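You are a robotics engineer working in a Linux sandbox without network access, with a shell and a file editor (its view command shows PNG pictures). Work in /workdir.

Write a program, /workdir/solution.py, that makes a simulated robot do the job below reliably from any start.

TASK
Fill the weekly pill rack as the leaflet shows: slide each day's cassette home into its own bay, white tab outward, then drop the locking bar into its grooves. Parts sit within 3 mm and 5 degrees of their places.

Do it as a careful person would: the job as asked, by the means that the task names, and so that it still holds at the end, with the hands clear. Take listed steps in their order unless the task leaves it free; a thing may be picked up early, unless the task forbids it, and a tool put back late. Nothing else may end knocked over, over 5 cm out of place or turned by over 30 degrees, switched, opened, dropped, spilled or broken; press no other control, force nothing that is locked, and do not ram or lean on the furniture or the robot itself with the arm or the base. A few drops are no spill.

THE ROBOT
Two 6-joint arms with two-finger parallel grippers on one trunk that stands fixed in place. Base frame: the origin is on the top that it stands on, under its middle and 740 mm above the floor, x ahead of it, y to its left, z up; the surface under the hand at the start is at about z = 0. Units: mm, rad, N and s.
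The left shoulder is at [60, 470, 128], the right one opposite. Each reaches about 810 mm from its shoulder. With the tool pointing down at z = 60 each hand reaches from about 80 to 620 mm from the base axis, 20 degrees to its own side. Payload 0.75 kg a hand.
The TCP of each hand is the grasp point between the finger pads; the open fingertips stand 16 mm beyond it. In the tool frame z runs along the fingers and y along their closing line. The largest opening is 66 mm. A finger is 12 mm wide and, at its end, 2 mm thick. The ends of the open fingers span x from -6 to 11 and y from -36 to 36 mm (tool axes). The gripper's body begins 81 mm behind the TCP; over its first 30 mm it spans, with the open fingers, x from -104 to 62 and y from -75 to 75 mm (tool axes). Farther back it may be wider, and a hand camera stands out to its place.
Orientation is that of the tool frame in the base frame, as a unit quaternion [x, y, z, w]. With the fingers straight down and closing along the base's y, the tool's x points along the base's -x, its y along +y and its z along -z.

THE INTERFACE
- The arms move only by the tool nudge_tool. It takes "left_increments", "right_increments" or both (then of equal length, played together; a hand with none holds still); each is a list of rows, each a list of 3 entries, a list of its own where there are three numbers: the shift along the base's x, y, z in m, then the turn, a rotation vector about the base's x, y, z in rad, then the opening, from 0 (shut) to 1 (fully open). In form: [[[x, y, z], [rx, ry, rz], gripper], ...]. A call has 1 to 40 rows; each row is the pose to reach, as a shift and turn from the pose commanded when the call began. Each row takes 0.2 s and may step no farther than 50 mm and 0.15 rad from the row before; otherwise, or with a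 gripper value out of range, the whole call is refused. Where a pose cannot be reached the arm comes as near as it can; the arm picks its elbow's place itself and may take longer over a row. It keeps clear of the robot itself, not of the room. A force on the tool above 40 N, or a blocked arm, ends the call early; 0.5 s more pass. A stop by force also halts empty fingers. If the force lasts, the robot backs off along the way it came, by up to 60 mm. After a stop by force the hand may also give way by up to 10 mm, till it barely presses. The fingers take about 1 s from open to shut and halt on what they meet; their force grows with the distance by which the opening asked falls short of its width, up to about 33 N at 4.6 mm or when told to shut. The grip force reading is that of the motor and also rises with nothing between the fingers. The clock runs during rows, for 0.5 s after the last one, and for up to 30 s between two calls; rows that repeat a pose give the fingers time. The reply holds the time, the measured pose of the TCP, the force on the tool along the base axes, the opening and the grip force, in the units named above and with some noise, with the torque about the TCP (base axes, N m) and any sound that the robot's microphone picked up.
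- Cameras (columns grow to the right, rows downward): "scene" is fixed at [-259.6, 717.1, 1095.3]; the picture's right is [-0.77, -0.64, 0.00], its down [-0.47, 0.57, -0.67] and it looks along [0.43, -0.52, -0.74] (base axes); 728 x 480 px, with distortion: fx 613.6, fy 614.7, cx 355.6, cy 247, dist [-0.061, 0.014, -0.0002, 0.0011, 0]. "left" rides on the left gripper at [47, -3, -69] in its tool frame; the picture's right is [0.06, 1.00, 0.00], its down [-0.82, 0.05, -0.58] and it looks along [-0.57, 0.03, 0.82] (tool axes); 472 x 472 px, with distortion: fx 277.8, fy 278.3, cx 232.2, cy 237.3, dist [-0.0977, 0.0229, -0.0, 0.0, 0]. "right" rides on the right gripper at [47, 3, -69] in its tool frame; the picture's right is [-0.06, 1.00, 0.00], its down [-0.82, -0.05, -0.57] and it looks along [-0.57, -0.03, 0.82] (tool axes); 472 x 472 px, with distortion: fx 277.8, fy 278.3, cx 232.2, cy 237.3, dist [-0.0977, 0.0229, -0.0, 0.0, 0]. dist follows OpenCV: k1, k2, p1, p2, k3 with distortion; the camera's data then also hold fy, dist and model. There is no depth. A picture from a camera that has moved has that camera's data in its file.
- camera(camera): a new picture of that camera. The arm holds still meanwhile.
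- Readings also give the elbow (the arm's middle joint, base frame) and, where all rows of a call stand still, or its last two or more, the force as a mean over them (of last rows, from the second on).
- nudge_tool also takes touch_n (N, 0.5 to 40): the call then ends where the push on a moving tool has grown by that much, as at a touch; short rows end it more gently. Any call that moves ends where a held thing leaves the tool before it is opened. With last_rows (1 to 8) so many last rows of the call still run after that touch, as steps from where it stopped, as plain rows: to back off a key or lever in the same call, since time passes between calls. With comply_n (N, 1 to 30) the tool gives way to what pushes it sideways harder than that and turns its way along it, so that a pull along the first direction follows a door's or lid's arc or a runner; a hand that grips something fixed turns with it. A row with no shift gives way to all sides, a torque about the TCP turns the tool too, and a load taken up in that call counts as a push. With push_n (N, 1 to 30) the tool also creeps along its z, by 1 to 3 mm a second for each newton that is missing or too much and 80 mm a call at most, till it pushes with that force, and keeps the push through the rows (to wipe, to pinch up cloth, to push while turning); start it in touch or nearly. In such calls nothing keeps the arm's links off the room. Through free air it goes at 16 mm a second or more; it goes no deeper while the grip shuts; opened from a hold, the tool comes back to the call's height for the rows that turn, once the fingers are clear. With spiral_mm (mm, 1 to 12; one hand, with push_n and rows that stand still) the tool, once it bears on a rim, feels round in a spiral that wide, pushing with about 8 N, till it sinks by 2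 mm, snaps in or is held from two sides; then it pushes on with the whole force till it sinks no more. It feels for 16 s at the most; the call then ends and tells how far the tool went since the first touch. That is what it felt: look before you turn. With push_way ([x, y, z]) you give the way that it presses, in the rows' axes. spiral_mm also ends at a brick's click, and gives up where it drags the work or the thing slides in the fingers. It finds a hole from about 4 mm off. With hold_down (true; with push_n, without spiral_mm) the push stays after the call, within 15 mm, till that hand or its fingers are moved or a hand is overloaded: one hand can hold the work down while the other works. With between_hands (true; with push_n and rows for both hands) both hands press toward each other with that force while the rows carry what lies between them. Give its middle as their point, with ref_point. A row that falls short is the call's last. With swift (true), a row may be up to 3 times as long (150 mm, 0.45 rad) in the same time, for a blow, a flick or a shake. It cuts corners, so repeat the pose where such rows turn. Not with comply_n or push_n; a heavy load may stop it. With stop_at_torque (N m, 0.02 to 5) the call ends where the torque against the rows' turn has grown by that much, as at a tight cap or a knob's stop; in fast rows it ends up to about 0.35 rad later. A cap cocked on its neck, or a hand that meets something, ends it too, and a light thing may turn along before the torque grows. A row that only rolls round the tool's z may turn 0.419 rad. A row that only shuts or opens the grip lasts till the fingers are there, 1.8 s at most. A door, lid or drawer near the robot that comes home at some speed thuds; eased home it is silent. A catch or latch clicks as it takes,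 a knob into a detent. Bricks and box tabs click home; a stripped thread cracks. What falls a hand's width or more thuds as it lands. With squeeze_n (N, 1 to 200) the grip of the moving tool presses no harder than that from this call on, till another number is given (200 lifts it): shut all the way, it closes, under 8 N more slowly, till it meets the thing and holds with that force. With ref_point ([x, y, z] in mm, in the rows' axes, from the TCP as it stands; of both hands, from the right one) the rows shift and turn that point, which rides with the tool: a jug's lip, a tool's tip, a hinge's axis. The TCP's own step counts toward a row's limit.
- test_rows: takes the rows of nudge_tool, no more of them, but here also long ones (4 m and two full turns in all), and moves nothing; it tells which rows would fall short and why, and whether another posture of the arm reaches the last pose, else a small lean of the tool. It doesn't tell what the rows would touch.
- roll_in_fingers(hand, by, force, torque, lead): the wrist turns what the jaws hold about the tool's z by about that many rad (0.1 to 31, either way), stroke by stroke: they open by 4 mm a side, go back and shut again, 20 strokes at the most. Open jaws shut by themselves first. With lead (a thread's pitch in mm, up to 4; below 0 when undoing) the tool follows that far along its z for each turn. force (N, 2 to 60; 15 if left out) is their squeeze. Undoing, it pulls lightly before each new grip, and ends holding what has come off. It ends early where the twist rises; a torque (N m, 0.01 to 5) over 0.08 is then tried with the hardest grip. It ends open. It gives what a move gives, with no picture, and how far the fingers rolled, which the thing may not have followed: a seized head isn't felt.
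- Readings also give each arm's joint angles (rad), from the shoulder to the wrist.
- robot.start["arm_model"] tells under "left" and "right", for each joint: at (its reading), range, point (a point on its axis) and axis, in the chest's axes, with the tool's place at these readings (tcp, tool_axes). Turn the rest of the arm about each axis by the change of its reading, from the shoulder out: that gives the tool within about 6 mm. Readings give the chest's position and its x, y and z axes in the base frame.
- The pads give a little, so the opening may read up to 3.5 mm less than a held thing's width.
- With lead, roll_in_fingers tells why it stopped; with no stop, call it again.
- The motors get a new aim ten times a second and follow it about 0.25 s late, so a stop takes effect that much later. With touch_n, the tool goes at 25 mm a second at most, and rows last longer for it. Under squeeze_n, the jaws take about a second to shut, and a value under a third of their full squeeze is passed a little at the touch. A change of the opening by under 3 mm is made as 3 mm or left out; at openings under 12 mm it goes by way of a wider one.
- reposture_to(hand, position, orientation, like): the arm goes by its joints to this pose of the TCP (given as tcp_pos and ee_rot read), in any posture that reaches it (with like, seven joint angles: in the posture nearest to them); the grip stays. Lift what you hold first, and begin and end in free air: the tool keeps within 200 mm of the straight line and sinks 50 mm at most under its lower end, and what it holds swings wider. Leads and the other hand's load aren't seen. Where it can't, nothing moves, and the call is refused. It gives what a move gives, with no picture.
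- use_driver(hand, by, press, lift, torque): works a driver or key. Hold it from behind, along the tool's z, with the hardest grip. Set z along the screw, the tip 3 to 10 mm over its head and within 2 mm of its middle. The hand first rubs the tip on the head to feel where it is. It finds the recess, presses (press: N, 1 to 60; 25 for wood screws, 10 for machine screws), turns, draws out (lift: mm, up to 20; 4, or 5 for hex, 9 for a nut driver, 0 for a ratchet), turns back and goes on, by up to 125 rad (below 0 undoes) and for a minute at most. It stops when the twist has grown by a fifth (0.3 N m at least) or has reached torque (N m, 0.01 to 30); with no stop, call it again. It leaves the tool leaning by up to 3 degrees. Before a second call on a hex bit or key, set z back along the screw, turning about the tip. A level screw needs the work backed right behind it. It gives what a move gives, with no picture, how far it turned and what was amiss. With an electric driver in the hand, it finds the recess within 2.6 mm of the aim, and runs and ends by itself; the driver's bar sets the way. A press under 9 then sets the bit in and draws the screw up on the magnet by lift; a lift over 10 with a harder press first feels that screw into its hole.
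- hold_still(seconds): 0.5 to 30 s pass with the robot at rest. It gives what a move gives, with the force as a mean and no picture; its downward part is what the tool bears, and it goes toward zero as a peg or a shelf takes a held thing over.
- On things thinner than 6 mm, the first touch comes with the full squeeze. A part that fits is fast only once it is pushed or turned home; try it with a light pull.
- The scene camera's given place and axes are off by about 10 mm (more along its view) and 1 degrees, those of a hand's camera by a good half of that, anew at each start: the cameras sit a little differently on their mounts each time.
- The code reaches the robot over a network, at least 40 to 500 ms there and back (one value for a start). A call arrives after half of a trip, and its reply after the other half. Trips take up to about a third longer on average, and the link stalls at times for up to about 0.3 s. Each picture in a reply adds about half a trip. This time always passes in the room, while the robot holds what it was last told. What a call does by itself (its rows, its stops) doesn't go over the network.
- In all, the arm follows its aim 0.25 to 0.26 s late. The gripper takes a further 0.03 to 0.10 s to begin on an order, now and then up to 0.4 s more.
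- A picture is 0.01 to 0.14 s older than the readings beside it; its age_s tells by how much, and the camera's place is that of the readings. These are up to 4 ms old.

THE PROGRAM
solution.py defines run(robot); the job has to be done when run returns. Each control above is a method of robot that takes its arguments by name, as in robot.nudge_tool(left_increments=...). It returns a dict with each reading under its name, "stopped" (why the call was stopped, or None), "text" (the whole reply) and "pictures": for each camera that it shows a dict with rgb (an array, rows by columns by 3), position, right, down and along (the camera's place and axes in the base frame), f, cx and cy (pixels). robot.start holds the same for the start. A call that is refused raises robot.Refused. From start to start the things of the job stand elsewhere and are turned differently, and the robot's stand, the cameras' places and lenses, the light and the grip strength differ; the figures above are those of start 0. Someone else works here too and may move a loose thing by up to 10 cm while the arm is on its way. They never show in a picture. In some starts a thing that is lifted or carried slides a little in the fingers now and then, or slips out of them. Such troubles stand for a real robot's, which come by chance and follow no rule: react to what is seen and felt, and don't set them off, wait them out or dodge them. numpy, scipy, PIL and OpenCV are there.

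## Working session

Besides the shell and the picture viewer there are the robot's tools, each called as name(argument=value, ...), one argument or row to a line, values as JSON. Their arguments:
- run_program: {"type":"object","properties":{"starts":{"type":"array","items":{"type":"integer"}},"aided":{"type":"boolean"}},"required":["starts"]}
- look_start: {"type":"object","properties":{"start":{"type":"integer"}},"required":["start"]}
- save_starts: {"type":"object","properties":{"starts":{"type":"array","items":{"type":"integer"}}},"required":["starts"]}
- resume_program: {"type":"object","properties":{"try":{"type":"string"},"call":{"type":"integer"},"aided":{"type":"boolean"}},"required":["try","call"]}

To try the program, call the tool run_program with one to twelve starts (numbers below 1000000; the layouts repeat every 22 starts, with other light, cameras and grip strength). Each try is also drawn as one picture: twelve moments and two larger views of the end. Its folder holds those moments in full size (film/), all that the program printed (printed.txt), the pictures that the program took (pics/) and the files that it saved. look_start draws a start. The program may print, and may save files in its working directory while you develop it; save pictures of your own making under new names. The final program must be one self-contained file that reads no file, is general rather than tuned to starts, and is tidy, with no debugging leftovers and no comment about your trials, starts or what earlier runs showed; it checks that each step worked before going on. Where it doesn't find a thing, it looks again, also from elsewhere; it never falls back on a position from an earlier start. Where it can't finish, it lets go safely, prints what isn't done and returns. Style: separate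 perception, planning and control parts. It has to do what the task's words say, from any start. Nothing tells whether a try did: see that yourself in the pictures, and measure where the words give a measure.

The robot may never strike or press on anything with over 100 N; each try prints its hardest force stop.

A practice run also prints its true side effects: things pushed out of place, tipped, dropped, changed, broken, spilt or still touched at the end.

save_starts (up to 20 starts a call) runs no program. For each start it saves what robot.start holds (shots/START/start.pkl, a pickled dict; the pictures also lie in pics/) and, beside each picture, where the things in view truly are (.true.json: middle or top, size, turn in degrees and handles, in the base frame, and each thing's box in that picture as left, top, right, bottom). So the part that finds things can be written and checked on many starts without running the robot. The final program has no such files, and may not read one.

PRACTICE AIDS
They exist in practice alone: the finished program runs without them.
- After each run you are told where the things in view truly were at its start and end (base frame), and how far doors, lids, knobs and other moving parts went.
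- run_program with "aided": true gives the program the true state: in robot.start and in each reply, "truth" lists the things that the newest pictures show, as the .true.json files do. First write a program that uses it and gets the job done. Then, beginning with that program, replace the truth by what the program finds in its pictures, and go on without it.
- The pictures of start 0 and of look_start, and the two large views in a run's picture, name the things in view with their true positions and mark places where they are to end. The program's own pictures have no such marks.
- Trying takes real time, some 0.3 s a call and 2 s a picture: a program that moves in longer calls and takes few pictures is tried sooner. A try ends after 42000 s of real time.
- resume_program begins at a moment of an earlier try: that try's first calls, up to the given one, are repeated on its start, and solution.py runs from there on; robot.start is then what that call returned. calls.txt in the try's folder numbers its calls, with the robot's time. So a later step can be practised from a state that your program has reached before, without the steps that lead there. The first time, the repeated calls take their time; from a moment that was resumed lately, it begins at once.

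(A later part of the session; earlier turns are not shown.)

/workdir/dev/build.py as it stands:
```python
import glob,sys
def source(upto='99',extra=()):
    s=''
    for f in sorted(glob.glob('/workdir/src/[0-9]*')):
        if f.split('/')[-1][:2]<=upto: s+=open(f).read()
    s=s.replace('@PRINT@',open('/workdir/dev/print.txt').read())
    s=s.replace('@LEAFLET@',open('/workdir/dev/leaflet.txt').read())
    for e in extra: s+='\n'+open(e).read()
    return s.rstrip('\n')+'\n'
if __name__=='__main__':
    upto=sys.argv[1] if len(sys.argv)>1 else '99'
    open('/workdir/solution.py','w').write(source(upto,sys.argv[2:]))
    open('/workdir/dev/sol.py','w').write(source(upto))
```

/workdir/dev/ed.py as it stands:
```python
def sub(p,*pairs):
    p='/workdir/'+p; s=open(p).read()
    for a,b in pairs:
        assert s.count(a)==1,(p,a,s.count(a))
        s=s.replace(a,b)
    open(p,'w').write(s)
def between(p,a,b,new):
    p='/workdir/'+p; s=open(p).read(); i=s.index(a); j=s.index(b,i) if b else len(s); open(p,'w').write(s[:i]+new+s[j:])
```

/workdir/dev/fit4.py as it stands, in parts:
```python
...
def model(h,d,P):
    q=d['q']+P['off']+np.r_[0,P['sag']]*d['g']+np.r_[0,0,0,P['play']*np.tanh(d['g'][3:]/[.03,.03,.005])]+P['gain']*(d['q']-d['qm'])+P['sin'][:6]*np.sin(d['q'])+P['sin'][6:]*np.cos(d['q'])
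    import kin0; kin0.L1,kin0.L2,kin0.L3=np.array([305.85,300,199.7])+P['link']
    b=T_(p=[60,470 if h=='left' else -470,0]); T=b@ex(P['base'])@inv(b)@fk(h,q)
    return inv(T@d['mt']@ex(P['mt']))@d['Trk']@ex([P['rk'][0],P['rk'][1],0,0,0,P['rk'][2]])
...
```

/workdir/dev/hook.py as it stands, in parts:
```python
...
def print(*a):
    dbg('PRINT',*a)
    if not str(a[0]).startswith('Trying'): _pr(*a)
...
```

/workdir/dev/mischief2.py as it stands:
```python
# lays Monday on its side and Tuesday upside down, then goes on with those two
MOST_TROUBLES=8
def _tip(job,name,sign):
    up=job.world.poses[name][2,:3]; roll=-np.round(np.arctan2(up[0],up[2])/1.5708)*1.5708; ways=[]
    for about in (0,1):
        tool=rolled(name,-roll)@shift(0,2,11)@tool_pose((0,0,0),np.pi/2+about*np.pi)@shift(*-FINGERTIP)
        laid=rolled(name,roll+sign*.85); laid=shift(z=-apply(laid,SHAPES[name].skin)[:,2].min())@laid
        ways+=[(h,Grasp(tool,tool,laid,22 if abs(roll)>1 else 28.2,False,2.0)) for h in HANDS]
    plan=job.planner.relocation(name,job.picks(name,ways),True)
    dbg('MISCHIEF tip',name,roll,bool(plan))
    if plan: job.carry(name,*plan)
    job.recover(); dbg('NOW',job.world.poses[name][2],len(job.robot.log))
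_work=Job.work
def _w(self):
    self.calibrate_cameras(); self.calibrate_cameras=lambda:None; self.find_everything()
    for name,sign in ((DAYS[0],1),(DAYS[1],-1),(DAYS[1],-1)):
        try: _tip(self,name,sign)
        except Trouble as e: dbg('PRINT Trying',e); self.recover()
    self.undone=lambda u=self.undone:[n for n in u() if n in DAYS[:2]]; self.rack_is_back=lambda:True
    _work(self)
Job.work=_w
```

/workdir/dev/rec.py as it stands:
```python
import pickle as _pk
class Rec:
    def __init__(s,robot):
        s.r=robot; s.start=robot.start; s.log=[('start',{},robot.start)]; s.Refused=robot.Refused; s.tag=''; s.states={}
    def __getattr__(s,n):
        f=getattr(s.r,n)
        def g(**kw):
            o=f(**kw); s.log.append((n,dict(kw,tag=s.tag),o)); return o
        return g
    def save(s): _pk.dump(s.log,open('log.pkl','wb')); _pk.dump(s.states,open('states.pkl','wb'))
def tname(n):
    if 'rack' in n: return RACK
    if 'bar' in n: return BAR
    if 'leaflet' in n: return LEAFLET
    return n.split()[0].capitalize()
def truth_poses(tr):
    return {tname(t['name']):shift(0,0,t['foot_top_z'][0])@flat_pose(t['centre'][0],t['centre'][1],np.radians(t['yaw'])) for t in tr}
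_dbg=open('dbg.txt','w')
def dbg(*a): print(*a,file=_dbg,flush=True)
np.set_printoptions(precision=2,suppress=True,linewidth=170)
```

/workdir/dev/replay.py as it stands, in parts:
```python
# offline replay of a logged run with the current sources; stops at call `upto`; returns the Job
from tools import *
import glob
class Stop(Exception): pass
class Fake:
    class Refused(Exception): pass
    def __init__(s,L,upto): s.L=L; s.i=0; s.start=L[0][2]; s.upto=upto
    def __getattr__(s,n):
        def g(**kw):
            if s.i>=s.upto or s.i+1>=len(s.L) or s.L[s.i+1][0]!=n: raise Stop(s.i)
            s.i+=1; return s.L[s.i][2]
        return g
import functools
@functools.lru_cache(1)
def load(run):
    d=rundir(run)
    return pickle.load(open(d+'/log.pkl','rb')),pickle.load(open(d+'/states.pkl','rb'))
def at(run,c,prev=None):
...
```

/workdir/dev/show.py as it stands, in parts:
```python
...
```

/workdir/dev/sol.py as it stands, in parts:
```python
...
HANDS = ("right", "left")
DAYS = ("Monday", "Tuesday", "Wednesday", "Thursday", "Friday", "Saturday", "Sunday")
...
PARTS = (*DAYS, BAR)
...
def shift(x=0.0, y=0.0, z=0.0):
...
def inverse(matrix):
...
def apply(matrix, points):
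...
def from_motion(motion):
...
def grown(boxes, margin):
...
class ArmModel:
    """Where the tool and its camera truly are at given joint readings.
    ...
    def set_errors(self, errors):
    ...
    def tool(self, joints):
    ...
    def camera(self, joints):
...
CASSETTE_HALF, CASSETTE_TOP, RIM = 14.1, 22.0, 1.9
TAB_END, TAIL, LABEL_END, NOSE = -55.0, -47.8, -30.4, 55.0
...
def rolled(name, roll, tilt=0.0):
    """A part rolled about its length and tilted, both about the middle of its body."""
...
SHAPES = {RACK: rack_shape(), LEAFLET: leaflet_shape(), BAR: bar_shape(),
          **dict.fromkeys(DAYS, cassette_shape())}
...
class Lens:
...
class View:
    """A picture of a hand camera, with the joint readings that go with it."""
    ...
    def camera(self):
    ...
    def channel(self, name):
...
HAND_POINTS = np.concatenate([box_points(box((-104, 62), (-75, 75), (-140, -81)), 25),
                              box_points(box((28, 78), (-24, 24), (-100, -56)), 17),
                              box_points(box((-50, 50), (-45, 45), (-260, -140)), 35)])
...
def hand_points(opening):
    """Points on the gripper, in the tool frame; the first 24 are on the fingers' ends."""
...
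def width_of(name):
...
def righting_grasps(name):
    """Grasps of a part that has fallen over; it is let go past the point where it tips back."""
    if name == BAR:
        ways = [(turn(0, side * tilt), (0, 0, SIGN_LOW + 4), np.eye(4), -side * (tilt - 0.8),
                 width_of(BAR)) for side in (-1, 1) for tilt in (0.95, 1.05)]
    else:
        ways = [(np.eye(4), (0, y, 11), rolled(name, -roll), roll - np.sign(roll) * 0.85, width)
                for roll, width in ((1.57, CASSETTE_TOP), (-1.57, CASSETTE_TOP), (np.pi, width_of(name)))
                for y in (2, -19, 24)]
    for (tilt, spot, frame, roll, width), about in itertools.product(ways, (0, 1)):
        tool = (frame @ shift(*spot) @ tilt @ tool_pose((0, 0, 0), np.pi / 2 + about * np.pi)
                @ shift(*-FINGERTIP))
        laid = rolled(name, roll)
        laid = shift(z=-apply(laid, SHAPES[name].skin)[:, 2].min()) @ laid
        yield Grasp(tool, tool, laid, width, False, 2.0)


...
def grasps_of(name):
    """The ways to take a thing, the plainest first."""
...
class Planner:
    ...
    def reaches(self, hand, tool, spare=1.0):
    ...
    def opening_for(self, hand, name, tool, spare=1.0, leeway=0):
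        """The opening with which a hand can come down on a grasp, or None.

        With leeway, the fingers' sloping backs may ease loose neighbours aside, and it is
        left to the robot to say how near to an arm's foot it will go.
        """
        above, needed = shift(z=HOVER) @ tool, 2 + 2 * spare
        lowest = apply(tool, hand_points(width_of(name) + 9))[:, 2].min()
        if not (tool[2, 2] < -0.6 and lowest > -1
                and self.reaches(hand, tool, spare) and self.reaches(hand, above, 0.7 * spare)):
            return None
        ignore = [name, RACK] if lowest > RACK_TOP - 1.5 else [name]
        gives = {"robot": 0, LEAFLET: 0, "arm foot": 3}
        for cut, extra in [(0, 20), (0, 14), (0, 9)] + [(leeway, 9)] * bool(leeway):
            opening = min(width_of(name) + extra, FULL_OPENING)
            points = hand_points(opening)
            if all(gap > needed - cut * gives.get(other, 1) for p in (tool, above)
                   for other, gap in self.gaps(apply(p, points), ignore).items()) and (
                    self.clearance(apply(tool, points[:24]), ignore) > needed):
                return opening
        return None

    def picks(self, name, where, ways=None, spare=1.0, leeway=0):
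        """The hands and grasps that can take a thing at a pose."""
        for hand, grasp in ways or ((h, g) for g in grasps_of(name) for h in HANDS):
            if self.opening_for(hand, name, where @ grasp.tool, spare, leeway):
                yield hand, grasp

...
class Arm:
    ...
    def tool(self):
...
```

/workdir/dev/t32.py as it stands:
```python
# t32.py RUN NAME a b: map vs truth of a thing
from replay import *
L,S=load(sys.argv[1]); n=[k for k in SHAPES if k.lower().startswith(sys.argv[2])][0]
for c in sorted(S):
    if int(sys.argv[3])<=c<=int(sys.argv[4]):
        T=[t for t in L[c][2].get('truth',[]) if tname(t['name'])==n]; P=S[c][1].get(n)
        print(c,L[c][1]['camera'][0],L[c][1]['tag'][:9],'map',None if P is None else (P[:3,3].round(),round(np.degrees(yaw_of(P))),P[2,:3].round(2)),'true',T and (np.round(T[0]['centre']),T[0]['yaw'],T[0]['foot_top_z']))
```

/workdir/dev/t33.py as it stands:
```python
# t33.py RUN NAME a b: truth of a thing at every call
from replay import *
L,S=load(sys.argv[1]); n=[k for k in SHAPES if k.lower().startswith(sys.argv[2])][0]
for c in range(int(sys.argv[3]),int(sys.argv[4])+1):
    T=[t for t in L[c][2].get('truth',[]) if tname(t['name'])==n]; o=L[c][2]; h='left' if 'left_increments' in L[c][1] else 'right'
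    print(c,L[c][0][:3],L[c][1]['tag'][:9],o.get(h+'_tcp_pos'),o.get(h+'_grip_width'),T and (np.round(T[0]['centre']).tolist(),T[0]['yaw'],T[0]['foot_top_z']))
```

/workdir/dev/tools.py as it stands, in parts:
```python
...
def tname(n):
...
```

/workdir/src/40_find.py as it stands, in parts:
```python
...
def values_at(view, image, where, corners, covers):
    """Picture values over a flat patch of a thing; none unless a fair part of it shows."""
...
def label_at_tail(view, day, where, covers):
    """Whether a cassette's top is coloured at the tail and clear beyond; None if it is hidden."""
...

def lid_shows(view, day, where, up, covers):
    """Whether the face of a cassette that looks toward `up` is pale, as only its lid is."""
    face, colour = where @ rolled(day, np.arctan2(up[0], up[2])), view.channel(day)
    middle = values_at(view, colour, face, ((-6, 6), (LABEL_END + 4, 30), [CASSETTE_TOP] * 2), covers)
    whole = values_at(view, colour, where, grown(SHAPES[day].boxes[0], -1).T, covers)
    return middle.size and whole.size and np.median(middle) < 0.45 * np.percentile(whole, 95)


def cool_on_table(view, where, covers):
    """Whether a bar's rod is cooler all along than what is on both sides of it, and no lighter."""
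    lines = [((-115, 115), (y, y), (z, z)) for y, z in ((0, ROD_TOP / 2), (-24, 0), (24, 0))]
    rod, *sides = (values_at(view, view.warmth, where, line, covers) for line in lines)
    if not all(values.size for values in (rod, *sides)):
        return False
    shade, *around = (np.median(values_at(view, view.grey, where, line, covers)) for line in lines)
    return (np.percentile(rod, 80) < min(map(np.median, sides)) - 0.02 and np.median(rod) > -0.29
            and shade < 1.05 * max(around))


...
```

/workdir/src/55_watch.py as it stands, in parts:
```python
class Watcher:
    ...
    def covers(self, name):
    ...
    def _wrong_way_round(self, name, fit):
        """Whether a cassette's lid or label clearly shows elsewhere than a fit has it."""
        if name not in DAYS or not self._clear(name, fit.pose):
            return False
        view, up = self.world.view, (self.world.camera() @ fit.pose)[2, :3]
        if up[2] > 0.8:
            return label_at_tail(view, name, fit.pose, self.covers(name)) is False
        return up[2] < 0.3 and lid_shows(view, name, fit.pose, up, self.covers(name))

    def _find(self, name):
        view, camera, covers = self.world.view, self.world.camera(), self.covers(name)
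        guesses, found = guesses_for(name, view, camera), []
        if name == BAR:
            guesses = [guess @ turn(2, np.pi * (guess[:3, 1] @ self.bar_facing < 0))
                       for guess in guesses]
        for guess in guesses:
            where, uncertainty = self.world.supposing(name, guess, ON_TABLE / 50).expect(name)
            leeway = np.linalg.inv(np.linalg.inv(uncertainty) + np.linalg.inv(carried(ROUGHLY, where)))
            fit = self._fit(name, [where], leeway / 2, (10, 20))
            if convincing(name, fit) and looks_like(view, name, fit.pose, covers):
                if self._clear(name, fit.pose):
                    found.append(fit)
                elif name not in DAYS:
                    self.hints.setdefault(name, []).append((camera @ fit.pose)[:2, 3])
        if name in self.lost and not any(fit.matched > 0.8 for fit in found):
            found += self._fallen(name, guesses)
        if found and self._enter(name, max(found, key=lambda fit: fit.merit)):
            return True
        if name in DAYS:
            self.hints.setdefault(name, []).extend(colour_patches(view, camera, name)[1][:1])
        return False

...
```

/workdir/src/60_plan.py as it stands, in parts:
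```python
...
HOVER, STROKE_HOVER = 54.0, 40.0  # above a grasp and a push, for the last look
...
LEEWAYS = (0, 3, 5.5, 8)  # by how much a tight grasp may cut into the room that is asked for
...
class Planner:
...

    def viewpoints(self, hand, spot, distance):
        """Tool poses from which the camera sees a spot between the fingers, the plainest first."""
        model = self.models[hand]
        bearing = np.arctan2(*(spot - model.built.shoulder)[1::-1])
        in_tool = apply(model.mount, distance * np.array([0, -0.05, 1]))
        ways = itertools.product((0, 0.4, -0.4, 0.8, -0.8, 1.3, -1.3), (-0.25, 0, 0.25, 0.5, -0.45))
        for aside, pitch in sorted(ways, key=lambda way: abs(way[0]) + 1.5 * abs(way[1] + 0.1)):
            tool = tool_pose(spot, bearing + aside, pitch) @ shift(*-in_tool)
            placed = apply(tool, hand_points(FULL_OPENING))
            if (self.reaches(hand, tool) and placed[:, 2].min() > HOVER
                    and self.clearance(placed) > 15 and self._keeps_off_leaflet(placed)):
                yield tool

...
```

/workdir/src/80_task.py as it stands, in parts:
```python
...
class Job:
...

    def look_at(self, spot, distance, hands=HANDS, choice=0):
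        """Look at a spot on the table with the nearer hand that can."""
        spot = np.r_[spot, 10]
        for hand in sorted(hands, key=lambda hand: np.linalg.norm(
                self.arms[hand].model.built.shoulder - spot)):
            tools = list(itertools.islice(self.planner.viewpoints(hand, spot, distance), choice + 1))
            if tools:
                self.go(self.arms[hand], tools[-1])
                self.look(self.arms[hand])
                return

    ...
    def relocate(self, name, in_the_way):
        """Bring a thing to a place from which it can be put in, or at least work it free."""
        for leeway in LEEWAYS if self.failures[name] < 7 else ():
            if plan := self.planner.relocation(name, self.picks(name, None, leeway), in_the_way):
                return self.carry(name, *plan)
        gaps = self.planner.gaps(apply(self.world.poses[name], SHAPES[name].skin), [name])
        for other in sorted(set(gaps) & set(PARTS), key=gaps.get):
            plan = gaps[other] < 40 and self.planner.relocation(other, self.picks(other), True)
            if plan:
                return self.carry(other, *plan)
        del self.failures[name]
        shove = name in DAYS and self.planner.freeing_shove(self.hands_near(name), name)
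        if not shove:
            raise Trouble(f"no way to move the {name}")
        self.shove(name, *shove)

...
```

run_program(
  starts=[83,85],
  aided=true,
)

```text
start 83: the program ran to its end; ended at 411 s after 176 calls; force stops 0; side effects: none; picture: runs/027_start83/film.png
truly, at the start (base frame, mm): weekly pill rack middle [373.0, -89.0, 16.0], turned -88.0 degrees; monday pill cassette middle [179.0, -284.0, 11.0], turned -82.0 degrees; tuesday pill cassette middle [215.0, -31.0, 11.0], turned -46.0 degrees; wednesday pill cassette middle [231.0, -178.0, 11.0], turned 149.0 degrees; thursday pill cassette middle [203.0, 254.0, 11.0], turned 120.0 degrees; friday pill cassette middle [222.0, -453.0, 11.0], turned -114.0 degrees; saturday pill cassette middle [556.0, 212.0, 11.0], turned -155.0 degrees; sunday pill cassette middle [346.0, -287.0, 11.0], turned -59.0 degrees; locking bar middle [351.0, 223.0, 22.0], turned -101.0 degrees; leaflet middle [615.0, -114.0, 133.0], turned -92.0 degrees
truly, at the end (base frame, mm): weekly pill rack middle [374.0, -88.0, 16.0], turned -89.0 degrees; monday pill cassette middle [380.0, 8.0, 17.0], turned -89.0 degrees; tuesday pill cassette middle [381.0, -24.0, 17.0], turned -89.0 degrees; wednesday pill cassette middle [231.0, -178.0, 11.0], turned 149.0 degrees; thursday pill cassette middle [203.0, 254.0, 11.0], turned 120.0 degrees; friday pill cassette middle [222.0, -453.0, 11.0], turned -114.0 degrees; saturday pill cassette middle [556.0, 212.0, 11.0], turned -155.0 degrees; sunday pill cassette middle [346.0, -287.0, 11.0], turned -59.0 degrees; locking bar middle [351.0, 223.0, 22.0], turned -101.0 degrees
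The rack is filled and locked.

start 85: the program ran to its end; ended at 473 s after 189 calls; force stops 0; side effects: none; picture: runs/027_start85/film.png
truly, at the start (base frame, mm): weekly pill rack middle [391.0, -86.0, 16.0], turned -93.0 degrees; monday pill cassette middle [257.0, -178.0, 11.0], turned 174.0 degrees; tuesday pill cassette middle [229.0, 217.0, 11.0], turned -120.0 degrees; wednesday pill cassette middle [279.0, -324.0, 11.0], turned 59.0 degrees; thursday pill cassette middle [135.0, -175.0, 11.0], turned -6.0 degrees; friday pill cassette middle [216.0, -476.0, 11.0], turned -121.0 degrees; saturday pill cassette middle [158.0, 69.0, 11.0], turned 129.0 degrees; sunday pill cassette middle [400.0, -336.0, 11.0], turned 132.0 degrees; locking bar middle [372.0, 221.0, 22.0], turned -71.0 degrees; leaflet middle [615.0, -98.0, 133.0], turned -91.0 degrees
truly, at the end (base frame, mm): weekly pill rack middle [393.0, -87.0, 16.0], turned -93.0 degrees; monday pill cassette middle [406.0, 9.0, 17.0], turned -93.0 degrees; tuesday pill cassette middle [405.0, -23.0, 17.0], turned -93.0 degrees; wednesday pill cassette middle [279.0, -324.0, 11.0], turned 59.0 degrees; thursday pill cassette middle [135.0, -175.0, 11.0], turned -6.0 degrees; friday pill cassette middle [216.0, -476.0, 11.0], turned -121.0 degrees; saturday pill cassette middle [158.0, 69.0, 11.0], turned 129.0 degrees; sunday pill cassette middle [400.0, -336.0, 11.0], turned 132.0 degrees; locking bar middle [372.0, 221.0, 22.0], turned -71.0 degrees
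The rack is filled and locked.
```

```bash
cd /workdir && python dev/sum.py 027; grep -hE 'MISCH|NOW' runs/027*/dbg.txt
```

```text
027_start83  MorL TulL TulL MorS......Pv Tur! TurS...Pv
     the Tuesday slipped out of the fingers call 135
027_start85  MorL TulL TulL MorS....Pv TulL! TulL TulS......Pv
     the Tuesday slipped out of the fingers call 133
MISCHIEF tip Monday 0.0 True
NOW [-0. -0.  1. -0.] 49
MISCHIEF tip Tuesday 0.0 True
NOW [ 0. -0.  1. -0.] 67
MISCHIEF tip Tuesday -0.0 True
NOW [ 0. -0.  1. -0.] 85
MISCHIEF tip Monday -0.0 True
NOW [-0. -0.  1. -0.] 49
MISCHIEF tip Tuesday -0.0 True
NOW [ 0. -0.  1. -0.] 65
MISCHIEF tip Tuesday -0.0 True
NOW [ 1.    0.04  0.02 16.24] 82
```

```bash
cd /workdir/dev && python t33.py 027.83 mon 38 49 | cut -c1-110; python t33.py 027.85 tue 122 156 | cut -c1-110
```

```text
38 nud pick Mond [183.5, -279.5, 27.9] 47.9 ([179.0, -284.0, 11.0], -82.0, [0.0, 22.0])
39 nud pick Mond [182.5, -279.0, 26.8] 27.0 ([179.0, -284.0, 11.0], -82.0, [0.0, 22.0])
40 nud pick Mond [183.3, -280.3, 61.5] 27.0 ([177.0, -284.0, 45.0], -82.0, [34.0, 57.0])
41 nud lay_down  [139.2, -273.2, 61.9] 27.0 ([126.0, -264.0, 61.0], 36.0, [29.0, 94.0])
42 nud lay_down  [134.6, -272.6, 62.5] 27.0 ([123.0, -262.0, 63.0], 3.0, [44.0, 82.0])
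43 cam lay_down  None None ([123.0, -262.0, 63.0], 3.0, [44.0, 82.0])
44 nud lay_down  [131.5, -274.2, 19.5] 27.0 ([120.0, -263.0, 19.0], 2.0, [1.0, 36.0])
45 nud lay_down  [130.8, -273.6, 19.1] 35.0 ([117.0, -263.0, 11.0], 3.0, [0.0, 22.0])
46 nud lay_down  [154.9, -271.6, 71.1] 35.0 ([117.0, -263.0, 11.0], 3.0, [0.0, 22.0])
47 nud lay_down  [154.9, -271.7, 71.4] 66.1 ([117.0, -263.0, 11.0], 3.0, [0.0, 22.0])
48 cam lay_down  None None ([117.0, -263.0, 11.0], 3.0, [0.0, 22.0])
49 nud pick Tues [292.8, -479.5, 190.3] 66.1 ([117.0, -263.0, 11.0], 3.0, [0.0, 22.0])
122 nud pick Tues [291.3, -469.0, 188.3] 66.0 ([236.0, 237.0, 14.0], -72.0, [0.0, 28.0])
123 nud pick Tues [230.9, 235.1, 88.9] 66.0 ([236.0, 237.0, 14.0], -72.0, [0.0, 28.0])
124 nud pick Tues [230.7, 235.0, 88.9] 66.0 ([236.0, 237.0, 14.0], -72.0, [0.0, 28.0])
125 cam pick Tues None None ([236.0, 237.0, 14.0], -72.0, [0.0, 28.0])
126 nud pick Tues [230.4, 234.9, 88.9] 48.5 ([236.0, 237.0, 14.0], -72.0, [0.0, 28.0])
127 nud pick Tues [234.6, 232.5, 35.3] 48.5 ([236.0, 237.0, 14.0], -72.0, [0.0, 28.0])
128 nud pick Tues [234.8, 234.2, 32.8] 48.5 ([236.0, 237.0, 14.0], -72.0, [0.0, 28.0])
129 nud pick Tues [234.7, 234.8, 31.9] 21.1 ([237.0, 238.0, 14.0], 60.0, [0.0, 28.0])
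130 nud pick Tues [233.8, 234.2, 67.4] 21.1 ([237.0, 237.0, 50.0], -75.0, [35.0, 64.0])
131 nud lay_down  [237.4, 236.1, 76.5] 21.1 ([230.0, 236.0, 55.0], 35.0, [19.0, 90.0])
132 nud lay_down  [241.4, 238.7, 76.9] 0.0 ([225.0, 233.0, 14.0], 156.0, [0.0, 28.0])
133 nud lay_down  [241.4, 238.7, 76.9] 33.0 ([225.0, 233.0, 14.0], 156.0, [0.0, 28.0])
134 nud  [171.1, 291.0, 156.4] 33.0 ([225.0, 233.0, 14.0], 156.0, [0.0, 28.0])
135 nud  [171.1, 290.8, 156.4] 66.0 ([225.0, 233.0, 14.0], 156.0, [0.0, 28.0])
136 cam  None None ([225.0, 233.0, 14.0], 156.0, [0.0, 28.0])
137 nud pick Tues [242.4, 235.6, 85.8] 66.0 ([225.0, 233.0, 14.0], 156.0, [0.0, 28.0])
138 cam pick Tues None None ([225.0, 233.0, 14.0], 156.0, [0.0, 28.0])
139 nud pick Tues [243.5, 234.6, 86.0] 48.1 ([225.0, 233.0, 14.0], 156.0, [0.0, 28.0])
140 nud pick Tues [246.6, 236.4, 35.2] 48.1 ([225.0, 233.0, 14.0], 156.0, [0.0, 28.0])
141 nud pick Tues [242.7, 233.9, 32.2] 48.1 ([225.0, 233.0, 14.0], 156.0, [0.0, 28.0])
142 nud pick Tues [244.4, 236.5, 31.2] 48.1 ([225.0, 233.0, 14.0], 156.0, [0.0, 28.0])
143 nud pick Tues [244.1, 236.9, 31.1] 21.1 ([225.0, 234.0, 14.0], 146.0, [0.0, 28.0])
144 nud pick Tues [242.8, 236.5, 66.7] 21.1 ([224.0, 234.0, 49.0], 88.0, [35.0, 63.0])
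145 nud lay_down  [256.4, 248.9, 76.6] 21.1 ([222.0, 236.0, 60.0], 87.0, [43.0, 78.0])
146 cam lay_down  None None ([222.0, 236.0, 60.0], 87.0, [43.0, 78.0])
147 nud lay_down  [259.8, 253.4, 31.8] 21.1 ([224.0, 239.0, 18.0], 87.0, [0.0, 35.0])
148 nud lay_down  [259.7, 253.8, 30.5] 29.2 ([224.0, 243.0, 16.0], 87.0, [0.0, 33.0])
149 nud lay_down  [259.4, 274.5, 87.0] 29.2 ([226.0, 247.0, 11.0], 90.0, [0.0, 22.0])
150 nud lay_down  [259.8, 274.2, 87.4] 66.0 ([226.0, 247.0, 11.0], 90.0, [0.0, 22.0])
151 cam lay_down  None None ([226.0, 247.0, 11.0], 90.0, [0.0, 22.0])
152 nud pick Tues [238.5, 244.1, 77.5] 66.0 ([226.0, 247.0, 11.0], 90.0, [0.0, 22.0])
153 cam pick Tues None None ([226.0, 247.0, 11.0], 90.0, [0.0, 22.0])
154 nud pick Tues [238.6, 244.0, 77.0] 48.0 ([226.0, 247.0, 11.0], 90.0, [0.0, 22.0])
155 nud pick Tues [238.3, 244.9, 25.1] 48.0 ([226.0, 247.0, 11.0], 90.0, [0.0, 22.0])
156 nud pick Tues [237.5, 245.9, 22.1] 48.0 ([226.0, 247.0, 11.0], 90.0, [0.0, 22.0])
```

```bash
cd /workdir/dev && cat > e1.py <<'E'
from ed import sub
sub('src/60_plan.py',
('''        ways = [(np.eye(4), (0, y, 11), rolled(name, -roll), roll - np.sign(roll) * 0.85, width)
                for roll, width in ((1.57, CASSETTE_TOP), (-1.57, CASSETTE_TOP), (np.pi, width_of(name)))
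                for y in (2, -19, 24)]
''','''        rolls = ((1.57, 0.7, CASSETTE_TOP), (-1.57, -0.7, CASSETTE_TOP), (np.pi, 2.13, width_of(name)))
        ways = [(np.eye(4), (0, y, 9), rolled(name, -fallen), roll, width)
                for fallen, roll, width in rolls for y in (2, -19, 24)]
'''),
('''        if not (tool[2, 2] < -0.6 and lowest > -1
                and self.reaches(hand, tool, spare) and self.reaches(hand, above, 0.7 * spare)):
''','''        if not (lowest > -1 and self.reaches(hand, tool, spare)
                and self.reaches(hand, above, 0.7 * spare)):
'''),
('''            if self.opening_for(hand, name, where @ grasp.tool, spare, leeway):
''','''            tool = where @ grasp.tool
            if tool[2, 2] < -0.6 and self.opening_for(hand, name, tool, spare, leeway):
'''))
sub('dev/mischief2.py',('sign*.85','sign*(.87 if abs(roll)>1 else 1.01)'),('shift(0,2,11)','shift(0,2,9)'))
E
python e1.py; cd ..; python dev/build.py 99 dev/rec.py dev/hook.py dev/mischief2.py; cd dev; python - <<'E'
from sol import *
for g in grasps_of(DAYS[0]):
    if g.laid[2,2]<.99: print(round(g.tool[2,2],2),round((g.laid@g.held)[2,2],2),apply(g.laid@g.held,hand_points(g.release))[:24,2].min().round(1),apply(g.laid@g.held,hand_points(37.2))[:,2].min().round(1),apply(g.laid@g.held,HAND_POINTS)[:,2].min().round(1),end=' | ')
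E
```

```text
-0.0 -0.64 3.6 0.5 21.4 | -0.0 -0.64 3.6 0.5 21.4 | -0.0 -0.64 3.6 0.5 21.4 | -0.0 -0.64 3.6 0.5 21.4 | -0.0 -0.64 3.6 0.5 21.4 | -0.0 -0.64 3.6 0.5 21.4 | -0.0 -0.64 3.6 0.5 21.4 | -0.0 -0.64 3.6 0.5 21.4 | -0.0 -0.64 3.6 0.5 21.4 | -0.0 -0.64 3.6 0.5 21.4 | -0.0 -0.64 3.6 0.5 21.4 | -0.0 -0.64 3.6 0.5 21.4 | 1.0 -0.53 0.1 -0.7 4.6 | 1.0 -0.53 0.1 -0.7 4.6 | 1.0 -0.53 0.1 -0.7 4.6 | 1.0 -0.53 0.1 -0.7 4.6 | 1.0 -0.53 0.1 -0.7 4.6 | 1.0 -0.53 0.1 -0.7 4.6 | 
```

run_program(
  starts=[83,85],
  aided=true,
)

```text
start 83: the program ran to its end; ended at 879 s after 335 calls; force stops 0; side effects: none; picture: runs/028_start83/film.png
truly, at the start (base frame, mm): weekly pill rack middle [373.0, -89.0, 16.0], turned -88.0 degrees; monday pill cassette middle [179.0, -284.0, 11.0], turned -82.0 degrees; tuesday pill cassette middle [215.0, -31.0, 11.0], turned -46.0 degrees; wednesday pill cassette middle [231.0, -178.0, 11.0], turned 149.0 degrees; thursday pill cassette middle [203.0, 254.0, 11.0], turned 120.0 degrees; friday pill cassette middle [222.0, -453.0, 11.0], turned -114.0 degrees; saturday pill cassette middle [556.0, 212.0, 11.0], turned -155.0 degrees; sunday pill cassette middle [346.0, -287.0, 11.0], turned -59.0 degrees; locking bar middle [351.0, 223.0, 22.0], turned -101.0 degrees; leaflet middle [615.0, -114.0, 133.0], turned -92.0 degrees
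truly, at the end (base frame, mm): weekly pill rack middle [376.0, -88.0, 16.0], turned -90.0 degrees; monday pill cassette middle [384.0, 8.0, 17.0], turned -90.0 degrees; tuesday pill cassette middle [384.0, -24.0, 17.0], turned -90.0 degrees; wednesday pill cassette middle [231.0, -178.0, 11.0], turned 149.0 degrees; thursday pill cassette middle [203.0, 254.0, 11.0], turned 120.0 degrees; friday pill cassette middle [222.0, -453.0, 11.0], turned -114.0 degrees; saturday pill cassette middle [556.0, 212.0, 11.0], turned -155.0 degrees; sunday pill cassette middle [346.0, -287.0, 11.0], turned -59.0 degrees; locking bar middle [351.0, 223.0, 22.0], turned -101.0 degrees
The rack is filled and locked.

start 85: the program ran to its end; ended at 1128 s after 405 calls; force stops 0; side effects: none; picture: runs/028_start85/film.png
truly, at the start (base frame, mm): weekly pill rack middle [391.0, -86.0, 16.0], turned -93.0 degrees; monday pill cassette middle [257.0, -178.0, 11.0], turned 174.0 degrees; tuesday pill cassette middle [229.0, 217.0, 11.0], turned -120.0 degrees; wednesday pill cassette middle [279.0, -324.0, 11.0], turned 59.0 degrees; thursday pill cassette middle [135.0, -175.0, 11.0], turned -6.0 degrees; friday pill cassette middle [216.0, -476.0, 11.0], turned -121.0 degrees; saturday pill cassette middle [158.0, 69.0, 11.0], turned 129.0 degrees; sunday pill cassette middle [400.0, -336.0, 11.0], turned 132.0 degrees; locking bar middle [372.0, 221.0, 22.0], turned -71.0 degrees; leaflet middle [615.0, -98.0, 133.0], turned -91.0 degrees
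truly, at the end (base frame, mm): weekly pill rack middle [394.0, -85.0, 16.0], turned -94.0 degrees; monday pill cassette middle [409.0, 11.0, 17.0], turned -94.0 degrees; tuesday pill cassette middle [407.0, -21.0, 17.0], turned -94.0 degrees; wednesday pill cassette middle [279.0, -324.0, 11.0], turned 59.0 degrees; thursday pill cassette middle [135.0, -175.0, 11.0], turned -6.0 degrees; friday pill cassette middle [216.0, -476.0, 11.0], turned -121.0 degrees; saturday pill cassette middle [158.0, 69.0, 11.0], turned 129.0 degrees; sunday pill cassette middle [400.0, -336.0, 11.0], turned 132.0 degrees; locking bar middle [372.0, 221.0, 22.0], turned -71.0 degrees
The rack is filled and locked.
```

```bash
cd /workdir && python dev/sum.py 028; grep -hE 'MISCH|NOW' runs/028*/dbg.txt
```

```text
028_start83  MorL TulL TulL MorS...Pv TulL TulL TulL TulL TulL TulL TulL TulL TulL TulS........Pv
028_start85  MorL TulL TulL MorL MorS...Pv TulL TulL TulL TulL TulL TulL TulL TulL Tul! TulL! TulL TulL TulL TulL! TulS......Pv
     the Tuesday slipped out of the fingers call 273
     the Tuesday slipped out of the fingers call 284
     the Tuesday slipped out of the fingers call 348
MISCHIEF tip Monday 0.0 True
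NOW [-0. -0.  1. -0.] 48
MISCHIEF tip Tuesday -0.0 True
NOW [-1.    0.02 -0.02 15.41] 70
MISCHIEF tip Tuesday 1.5708 True
NOW [ 0.04 -0.01 -1.   21.81] 88
MISCHIEF tip Monday -0.0 True
NOW [ 1.    0.01 -0.   14.51] 51
MISCHIEF tip Tuesday -0.0 True
NOW [ 0. -0.  1.  0.] 68
MISCHIEF tip Tuesday -0.0 True
NOW [-1.   -0.03  0.01 15.12] 89
```

```bash
cd /workdir/dev && cat > t37.py <<'E'
# t37.py RUN NAME : map vs truth at each pick's look
from replay import *
L,S=load(sys.argv[1]); n=[k for k in SHAPES if k.lower().startswith(sys.argv[2])][0]
for c in sorted(S):
    if L[c][1]['tag'].startswith('pick '+n):
        T=[t for t in L[c][2].get('truth',[]) if tname(t['name'])==n]; P=S[c][1].get(n)
        print(c,L[c][1]['camera'][0],'lid',P[:3,2].round(1),'nose',P[:2,1].round(1),'true',T and (np.round(T[0]['centre']).tolist(),T[0]['foot_top_z'][1]))
E
python t37.py 028.83 tue;python t37.py 028.85 tue
```

```text
50 l lid [-0. -0.  1.] nose [0.7 0.7] true ([215.0, -31.0, 11.0], 22.0)
71 l lid [ 0.9 -0.5 -0. ] nose [0.5 0.9] true ([131.0, 100.0, 14.0], 28.0)
122 l lid [ 0. -0. -1.] nose [-0.5 -0.9] true ([137.0, 101.0, 11.0], 22.0)
138 l lid [ 1.  0. -0.] nose [-0.  1.] true ([150.0, 93.0, 14.0], 28.0)
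158 l lid [ 0. -0. -1.] nose [-0.5 -0.9] true ([137.0, 102.0, 11.0], 22.0)
174 l lid [ 1.  0. -0.] nose [ 0. -1.] true ([154.0, 91.0, 14.0], 28.0)
209 l lid [-0.  0. -1.] nose [ 0. -1.] true []
225 l lid [-0.5 -0.9 -0. ] nose [-0.9  0.5] true ([170.0, 89.0, 14.0], 28.0)
243 l lid [ 0. -0. -1.] nose [ 0.9 -0.5] true []
259 l lid [-0. -0. -1.] nose [ 0.5 -0.9] true ([149.0, 92.0, 11.0], 22.0)
275 l lid [-0.9 -0.5  0. ] nose [ 0.5 -0.9] true ([154.0, 103.0, 14.0], 28.0)
289 l lid [0. 0. 1.] nose [ 0.5 -0.8] true ([172.0, 105.0, 11.0], 22.0)
54 l lid [ 0. -0.  1.] nose [ 0.9 -0.5] true ([229.0, 217.0, 11.0], 22.0)
70 l lid [ 0. -0.  1.] nose [ 0.8 -0.5] true ([196.0, 210.0, 11.0], 22.0)
136 l lid [-0.5 -0.9  0. ] nose [ 0.9 -0.5] true ([209.0, 226.0, 14.0], 28.0)
152 l lid [-0. -0. -1.] nose [ 0.8 -0.5] true ([227.0, 247.0, 11.0], 22.0)
169 l lid [-0.  0. -1.] nose [1. 0.] true []
187 l lid [0.9 0.5 0. ] nose [-0.5  0.9] true ([211.0, 242.0, 14.0], 28.0)
203 l lid [ 0. -0. -1.] nose [-0.1 -1. ] true ([196.0, 243.0, 11.0], 22.0)
219 l lid [ 0.8 -0.6  0. ] nose [-0.6 -0.8] true ([210.0, 232.0, 14.0], 28.0)
235 l lid [ 0.  0. -1.] nose [-0. -1.] true []
251 l lid [0.9 0.5 0. ] nose [-0.5  0.9] true ([211.0, 244.0, 14.0], 28.0)
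267 l lid [ 0.  0. -1.] nose [-0.1 -1. ] true ([198.0, 243.0, 11.0], 22.0)
278 l lid [-0. -0. -1.] nose [-0.2 -1. ] true ([227.0, 240.0, 11.0], 22.0)
289 l lid [-0. -0. -1.] nose [-0.2 -1. ] true ([228.0, 236.0, 11.0], 22.0)
304 l lid [ 0. -0. -1.] nose [-0.5 -0.8] true []
319 l lid [ 0.4 -0.9  0. ] nose [-0.9 -0.4] true ([240.0, 207.0, 14.0], 28.0)
340 l lid [ 0.  -0.1 -1. ] nose [0.9 0.5] true ([234.0, 222.0, 11.0], 22.0)
353 l lid [-0. -0.  1.] nose [0.9 0.5] true ([306.0, 201.0, 11.0], 22.0)
```

```bash
cd /workdir/dev && cat > e1.py <<'E'
from ed import sub,between
between('src/40_find.py','def lid_shows','def cool_on_table','''def lid_elsewhere(view, day, where, covers):
    """Whether a cassette's one pale face, its lid, is not the one that a pose has it to be."""
    colour = view.channel(day)
    whole = values_at(view, colour, where, grown(SHAPES[day].boxes[0], -1).T, covers)
    for quarter in range(4) if whole.size else ():
        height = CASSETTE_TOP / 2 + CASSETTE_HALF if quarter % 2 else CASSETTE_TOP
        face = where @ rolled(day, quarter * np.pi / 2) @ shift(z=height)
        middle = values_at(view, colour, face, ((-5, 5), (LABEL_END + 4, 30), (0, 0)), covers)
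        eye = inverse(face)[:3, 3]
        if middle.size and eye[2] > 0.25 * np.linalg.norm(eye):
            if (np.median(middle) < 0.45 * np.percentile(whole, 95)) != (quarter == 0):
                return True
    return False


''')
sub('src/55_watch.py',
('''        view, up = self.world.view, (self.world.camera() @ fit.pose)[2, :3]
        if up[2] > 0.8:
            return label_at_tail(view, name, fit.pose, self.covers(name)) is False
        return up[2] < 0.3 and lid_shows(view, name, fit.pose, up, self.covers(name))
''','''        if (self.world.camera() @ fit.pose)[2, 2] > 0.8:
            return label_at_tail(self.world.view, name, fit.pose, self.covers(name)) is False
        return lid_elsewhere(self.world.view, name, fit.pose, self.covers(name))
'''))
E
python e1.py; cd ..; python dev/build.py 99 dev/rec.py dev/hook.py dev/mischief2.py; cd dev; cat > t38.py <<'E'
# colour ratios of the visible faces of non-upright cassettes
from replay import *
for run in sys.argv[1:]:
    L,S=load(run); st=L[0][2]; out=[]; lens={h:Lens(st['pictures'][h]) for h in HANDS}
    for c in sorted(S):
        h=L[c][1]['camera']; w=[o[h+'_grip_width'] for _,_,o in L[:c] if h+'_grip_width' in o][-1]
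        E,P,jit=S[c][:3]; m=ArmModel(st,h); m.set_errors(E[h]); view=View(h,lens[h],m,L[c][2]['pictures'][h],w); C=inverse(view.camera@from_motion(jit))
        for day in DAYS:
            if day in P and P[day][2,2]<.8 and np.linalg.norm((C@P[day])[:3,3])<400 and not S[c][3]:
                where=C@P[day]; colour=view.channel(day); whole = values_at(view, colour, where, grown(SHAPES[day].boxes[0], -1).T, [])
                for quarter in range(4) if whole.size else ():
                    height = CASSETTE_TOP / 2 + CASSETTE_HALF if quarter % 2 else CASSETTE_TOP
                    face = where @ rolled(day, quarter * np.pi / 2) @ shift(z=height)
                    middle = values_at(view, colour, face, ((-5, 5), (LABEL_END + 4, 30), (0, 0)), []); eye = inverse(face)[:3, 3]
                    if middle.size and eye[2] > 0.25 * np.linalg.norm(eye): out.append(np.median(middle)/np.percentile(whole, 95))
    print(run,np.histogram(out,np.arange(0,1.11,.1))[0])
E
python t38.py 028.83 028.85 025.75
```

```text
028.83 [ 0  2  0  0  3  0  0  0  0 20  0]
028.85 [ 0  0  1  1  0  1  3  2  7 23  0]
025.75 [12 12  1  1  0  4  6 18 10 50  0]
```

run_program(
  starts=[83,85],
  aided=true,
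)

```text
start 83: the program ran to its end; ended at 1038 s after 374 calls; force stops 0; side effects: none; picture: runs/029_start83/film.png
truly, at the start (base frame, mm): weekly pill rack middle [373.0, -89.0, 16.0], turned -88.0 degrees; monday pill cassette middle [179.0, -284.0, 11.0], turned -82.0 degrees; tuesday pill cassette middle [215.0, -31.0, 11.0], turned -46.0 degrees; wednesday pill cassette middle [231.0, -178.0, 11.0], turned 149.0 degrees; thursday pill cassette middle [203.0, 254.0, 11.0], turned 120.0 degrees; friday pill cassette middle [222.0, -453.0, 11.0], turned -114.0 degrees; saturday pill cassette middle [556.0, 212.0, 11.0], turned -155.0 degrees; sunday pill cassette middle [346.0, -287.0, 11.0], turned -59.0 degrees; locking bar middle [351.0, 223.0, 22.0], turned -101.0 degrees; leaflet middle [615.0, -114.0, 133.0], turned -92.0 degrees
truly, at the end (base frame, mm): weekly pill rack middle [380.0, -89.0, 16.0], turned -91.0 degrees; monday pill cassette middle [390.0, 8.0, 17.0], turned -91.0 degrees; tuesday pill cassette middle [390.0, -24.0, 17.0], turned -91.0 degrees; wednesday pill cassette middle [231.0, -178.0, 11.0], turned 149.0 degrees; thursday pill cassette middle [203.0, 254.0, 11.0], turned 120.0 degrees; friday pill cassette middle [222.0, -453.0, 11.0], turned -114.0 degrees; saturday pill cassette middle [556.0, 212.0, 11.0], turned -155.0 degrees; sunday pill cassette middle [346.0, -287.0, 11.0], turned -59.0 degrees; locking bar middle [351.0, 223.0, 22.0], turned -101.0 degrees
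The rack is filled and locked.

start 85: the program ran to its end; ended at 398 s after 141 calls; force stops 0; side effects: none; picture: runs/029_start85/film.png
truly, at the start (base frame, mm): weekly pill rack middle [391.0, -86.0, 16.0], turned -93.0 degrees; monday pill cassette middle [257.0, -178.0, 11.0], turned 174.0 degrees; tuesday pill cassette middle [229.0, 217.0, 11.0], turned -120.0 degrees; wednesday pill cassette middle [279.0, -324.0, 11.0], turned 59.0 degrees; thursday pill cassette middle [135.0, -175.0, 11.0], turned -6.0 degrees; friday pill cassette middle [216.0, -476.0, 11.0], turned -121.0 degrees; saturday pill cassette middle [158.0, 69.0, 11.0], turned 129.0 degrees; sunday pill cassette middle [400.0, -336.0, 11.0], turned 132.0 degrees; locking bar middle [372.0, 221.0, 22.0], turned -71.0 degrees; leaflet middle [615.0, -98.0, 133.0], turned -91.0 degrees
truly, at the end (base frame, mm): weekly pill rack middle [392.0, -87.0, 16.0], turned -93.0 degrees; monday pill cassette middle [404.0, 9.0, 17.0], turned -93.0 degrees; tuesday pill cassette middle [403.0, -23.0, 17.0], turned -93.0 degrees; wednesday pill cassette middle [279.0, -324.0, 11.0], turned 59.0 degrees; thursday pill cassette middle [135.0, -175.0, 11.0], turned -6.0 degrees; friday pill cassette middle [216.0, -476.0, 11.0], turned -121.0 degrees; saturday pill cassette middle [158.0, 69.0, 11.0], turned 129.0 degrees; sunday pill cassette middle [400.0, -336.0, 11.0], turned 132.0 degrees; locking bar middle [372.0, 221.0, 22.0], turned -71.0 degrees
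The rack is filled and locked.
```

```bash
cd /workdir && python dev/sum.py 029; grep -hE 'NOW' runs/029*/dbg.txt
```

```text
029_start83  MorL TulL MorL MorS...Pv Tur! TulL TulL TulL TulL TulL TurL TulL TulL TurS...Pv
     the Tuesday is not where it was call 128
029_start85  Mor! TulL TulL MorS....Pv TulS...Pv
     the Monday is not where it was call 35
NOW [ 1.   -0.02  0.04 17.12] 56
NOW [ 0.36 -0.24 -0.9  41.48] 79
NOW [ 0.36 -0.24 -0.9  41.48] 79
NOW [ 1.    0.02  0.01 14.5 ] 58
NOW [-0.  0.  1. -0.] 72
```

```bash
cd /workdir/dev && python t37.py 029.83 tue; python t32.py 029.85 mon 0 40 | sed 's/array//g' | cut -c1-130| tail -7; python show.py 029.83 1.3 77 79 128; cp ../v/a.png ../v/b.png; python show.py 029.85 1.3 35; python - <<'E'
import cv2,numpy as np
cv2.imwrite('/workdir/v/a.png',np.hstack([cv2.imread('/workdir/v/b.png'),cv2.imread('/workdir/v/a.png')]))
E
```

```text
58 l lid [-0. -0.  1.] nose [0.7 0.7] true ([215.0, -31.0, 11.0], 22.0)
128 r lid [ 0.4  0.1 -0.9] nose [-0.4 -0.9] true ([132.0, 101.0, 14.0], 28.0)
163 l lid [ 0.9 -0.5  0.2] nose [-0.5 -0.9] true ([132.0, 101.0, 14.0], 28.0)
182 l lid [-0. -0. -1.] nose [-0.5 -0.9] true []
199 l lid [ 1. -0. -0.] nose [0. 1.] true ([149.0, 91.0, 14.0], 28.0)
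218 l lid [ 0. -0. -1.] nose [-0.5 -0.9] true ([135.0, 103.0, 11.0], 22.0)
268 l lid [ 0.9 -0.5 -0. ] nose [-0.5 -0.9] true ([146.0, 87.0, 14.0], 28.0)
288 r lid [ 0. -0. -1.] nose [-0.5 -0.9] true ([128.0, 95.0, 11.0], 22.0)
308 l lid [-0. -0. -1.] nose [-0.5 -0.9] true ([128.0, 100.0, 11.0], 22.0)
324 l lid [-0.9 -0.5  0. ] nose [-0.5  0.9] true ([151.0, 95.0, 14.0], 28.0)
340 r lid [0. 0. 1.] nose [-0.5  0.9] true ([165.0, 100.0, 11.0], 22.0)
23 r  map (([ 260., -179.,   -0.]), 174, ([0., 0., 1.])) true (([ 257., -178.,   11.]), 174.0, [0.0, 22.0])
25 r  map (([ 260., -178.,   -0.]), 174, ([0., 0., 1.])) true (([ 257., -178.,   11.]), 174.0, [0.0, 22.0])
28 l  map (([ 258., -177.,    0.]), 174, ([0., 0., 1.])) true (([ 257., -178.,   11.]), 174.0, [0.0, 22.0])
30 l  map (([ 257., -176.,    0.]), 174, ([0., 0., 1.])) true (([ 257., -178.,   11.]), 174.0, [0.0, 22.0])
32 l  map (([ 257., -176.,    0.]), 174, ([0., 0., 1.])) true (([ 257., -178.,   11.]), 174.0, [0.0, 22.0])
35 r pick Mond map (([ 257., -176.,    0.]), 174, ([0., 0., 1.])) true (([ 257., -103.,   11.]), 174.0, [0.0, 22.0])
37 r  map (([ 256., -101.,   -0.]), 174, ([-0.,  0.,  1.])) true (([ 257., -103.,   11.]), 174.0, [0.0, 22.0])Traceback (most recent call last):
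  File "/workdir/dev/show.py", line 8, in <module>
    h=L[c][1]['camera']; w=[o[h+'_grip_width'] for _,_,o in L[:c] if h+'_grip_width' in o][-1]
      ~~~~~~~^^^^^^^^^^
KeyError: 'camera'
Traceback (most recent call last):
  File "<stdin>", line 2, in <module>
ValueError: all the input array dimensions except for the concatenation axis must match exactly, but along dimension 0, the array at index 0 has size 755 and the array at index 1 has size 614
```

View /workdir/v/a.png

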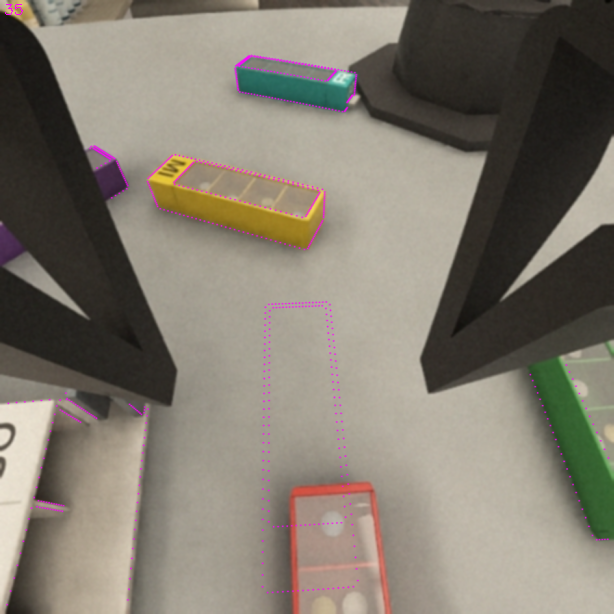

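```bash
cd /workdir/dev && cat > e1.py <<'E'
from ed import sub,between
sub('src/55_watch.py',
('''        if name in self.lost and not any(fit.matched > 0.8 for fit in found):
''','''        tipped = name in PARTS and self.world.poses.get(name, np.eye(4))[2, 2] < 0.8
        if (tipped or name in self.lost) and not any(fit.matched > 0.8 for fit in found):
'''))
sub('src/60_plan.py',
('''    def viewpoints(self, hand, spot, distance):
        """Tool poses from which the camera sees a spot between the fingers, the plainest first."""
''','''    def viewpoints(self, hand, spot, distance, normal):
        """Tool poses from which the camera sees a spot on a face between the fingers."""
'''),
('''            if (self.reaches(hand, tool) and placed[:, 2].min() > HOVER
''','''            if (abs((tool @ model.mount)[:3, 2] @ normal) > 0.4
                    and self.reaches(hand, tool) and placed[:, 2].min() > HOVER
'''))
sub('src/80_task.py',
('''hands=HANDS, choice=0):''','''hands=HANDS, choice=0, normal=Z):'''),
('''            tools = list(itertools.islice(self.planner.viewpoints(hand, spot, distance), choice + 1))
''','''            tools = list(itertools.islice(
                self.planner.viewpoints(hand, spot, distance, normal), choice + 1))
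'''),
('''        for leeway in LEEWAYS if self.failures[name] < 7 else ():
''','''        where = self.world.poses[name]
        if name in DAYS and abs(where[2, 2]) < 0.5:  # from above, its lid could be on either side
            self.look_at(where[:2, 3], 260, normal=where[:3, 2])
        for leeway in LEEWAYS if self.failures[name] < 7 else ():
'''))
E
python e1.py; cd ..; python dev/build.py 99 dev/rec.py dev/hook.py dev/mischief2.py; cd dev; grep -E 'look#(7[0-9]) ' ../runs/029_start83/dbg.txt | cut -c1-60; python show.py 029.83 1.3 79 128
```

```text
  look#73 l lea,rac,loc,Sat,Thu
  look#76 l rac,Wed,Thu
  look#78 l Tue,Wed,rac,loc,ThuTraceback (most recent call last):
  File "/workdir/dev/show.py", line 8, in <module>
    h=L[c][1]['camera']; w=[o[h+'_grip_width'] for _,_,o in L[:c] if h+'_grip_width' in o][-1]
      ~~~~~~~^^^^^^^^^^
KeyError: 'camera'
```

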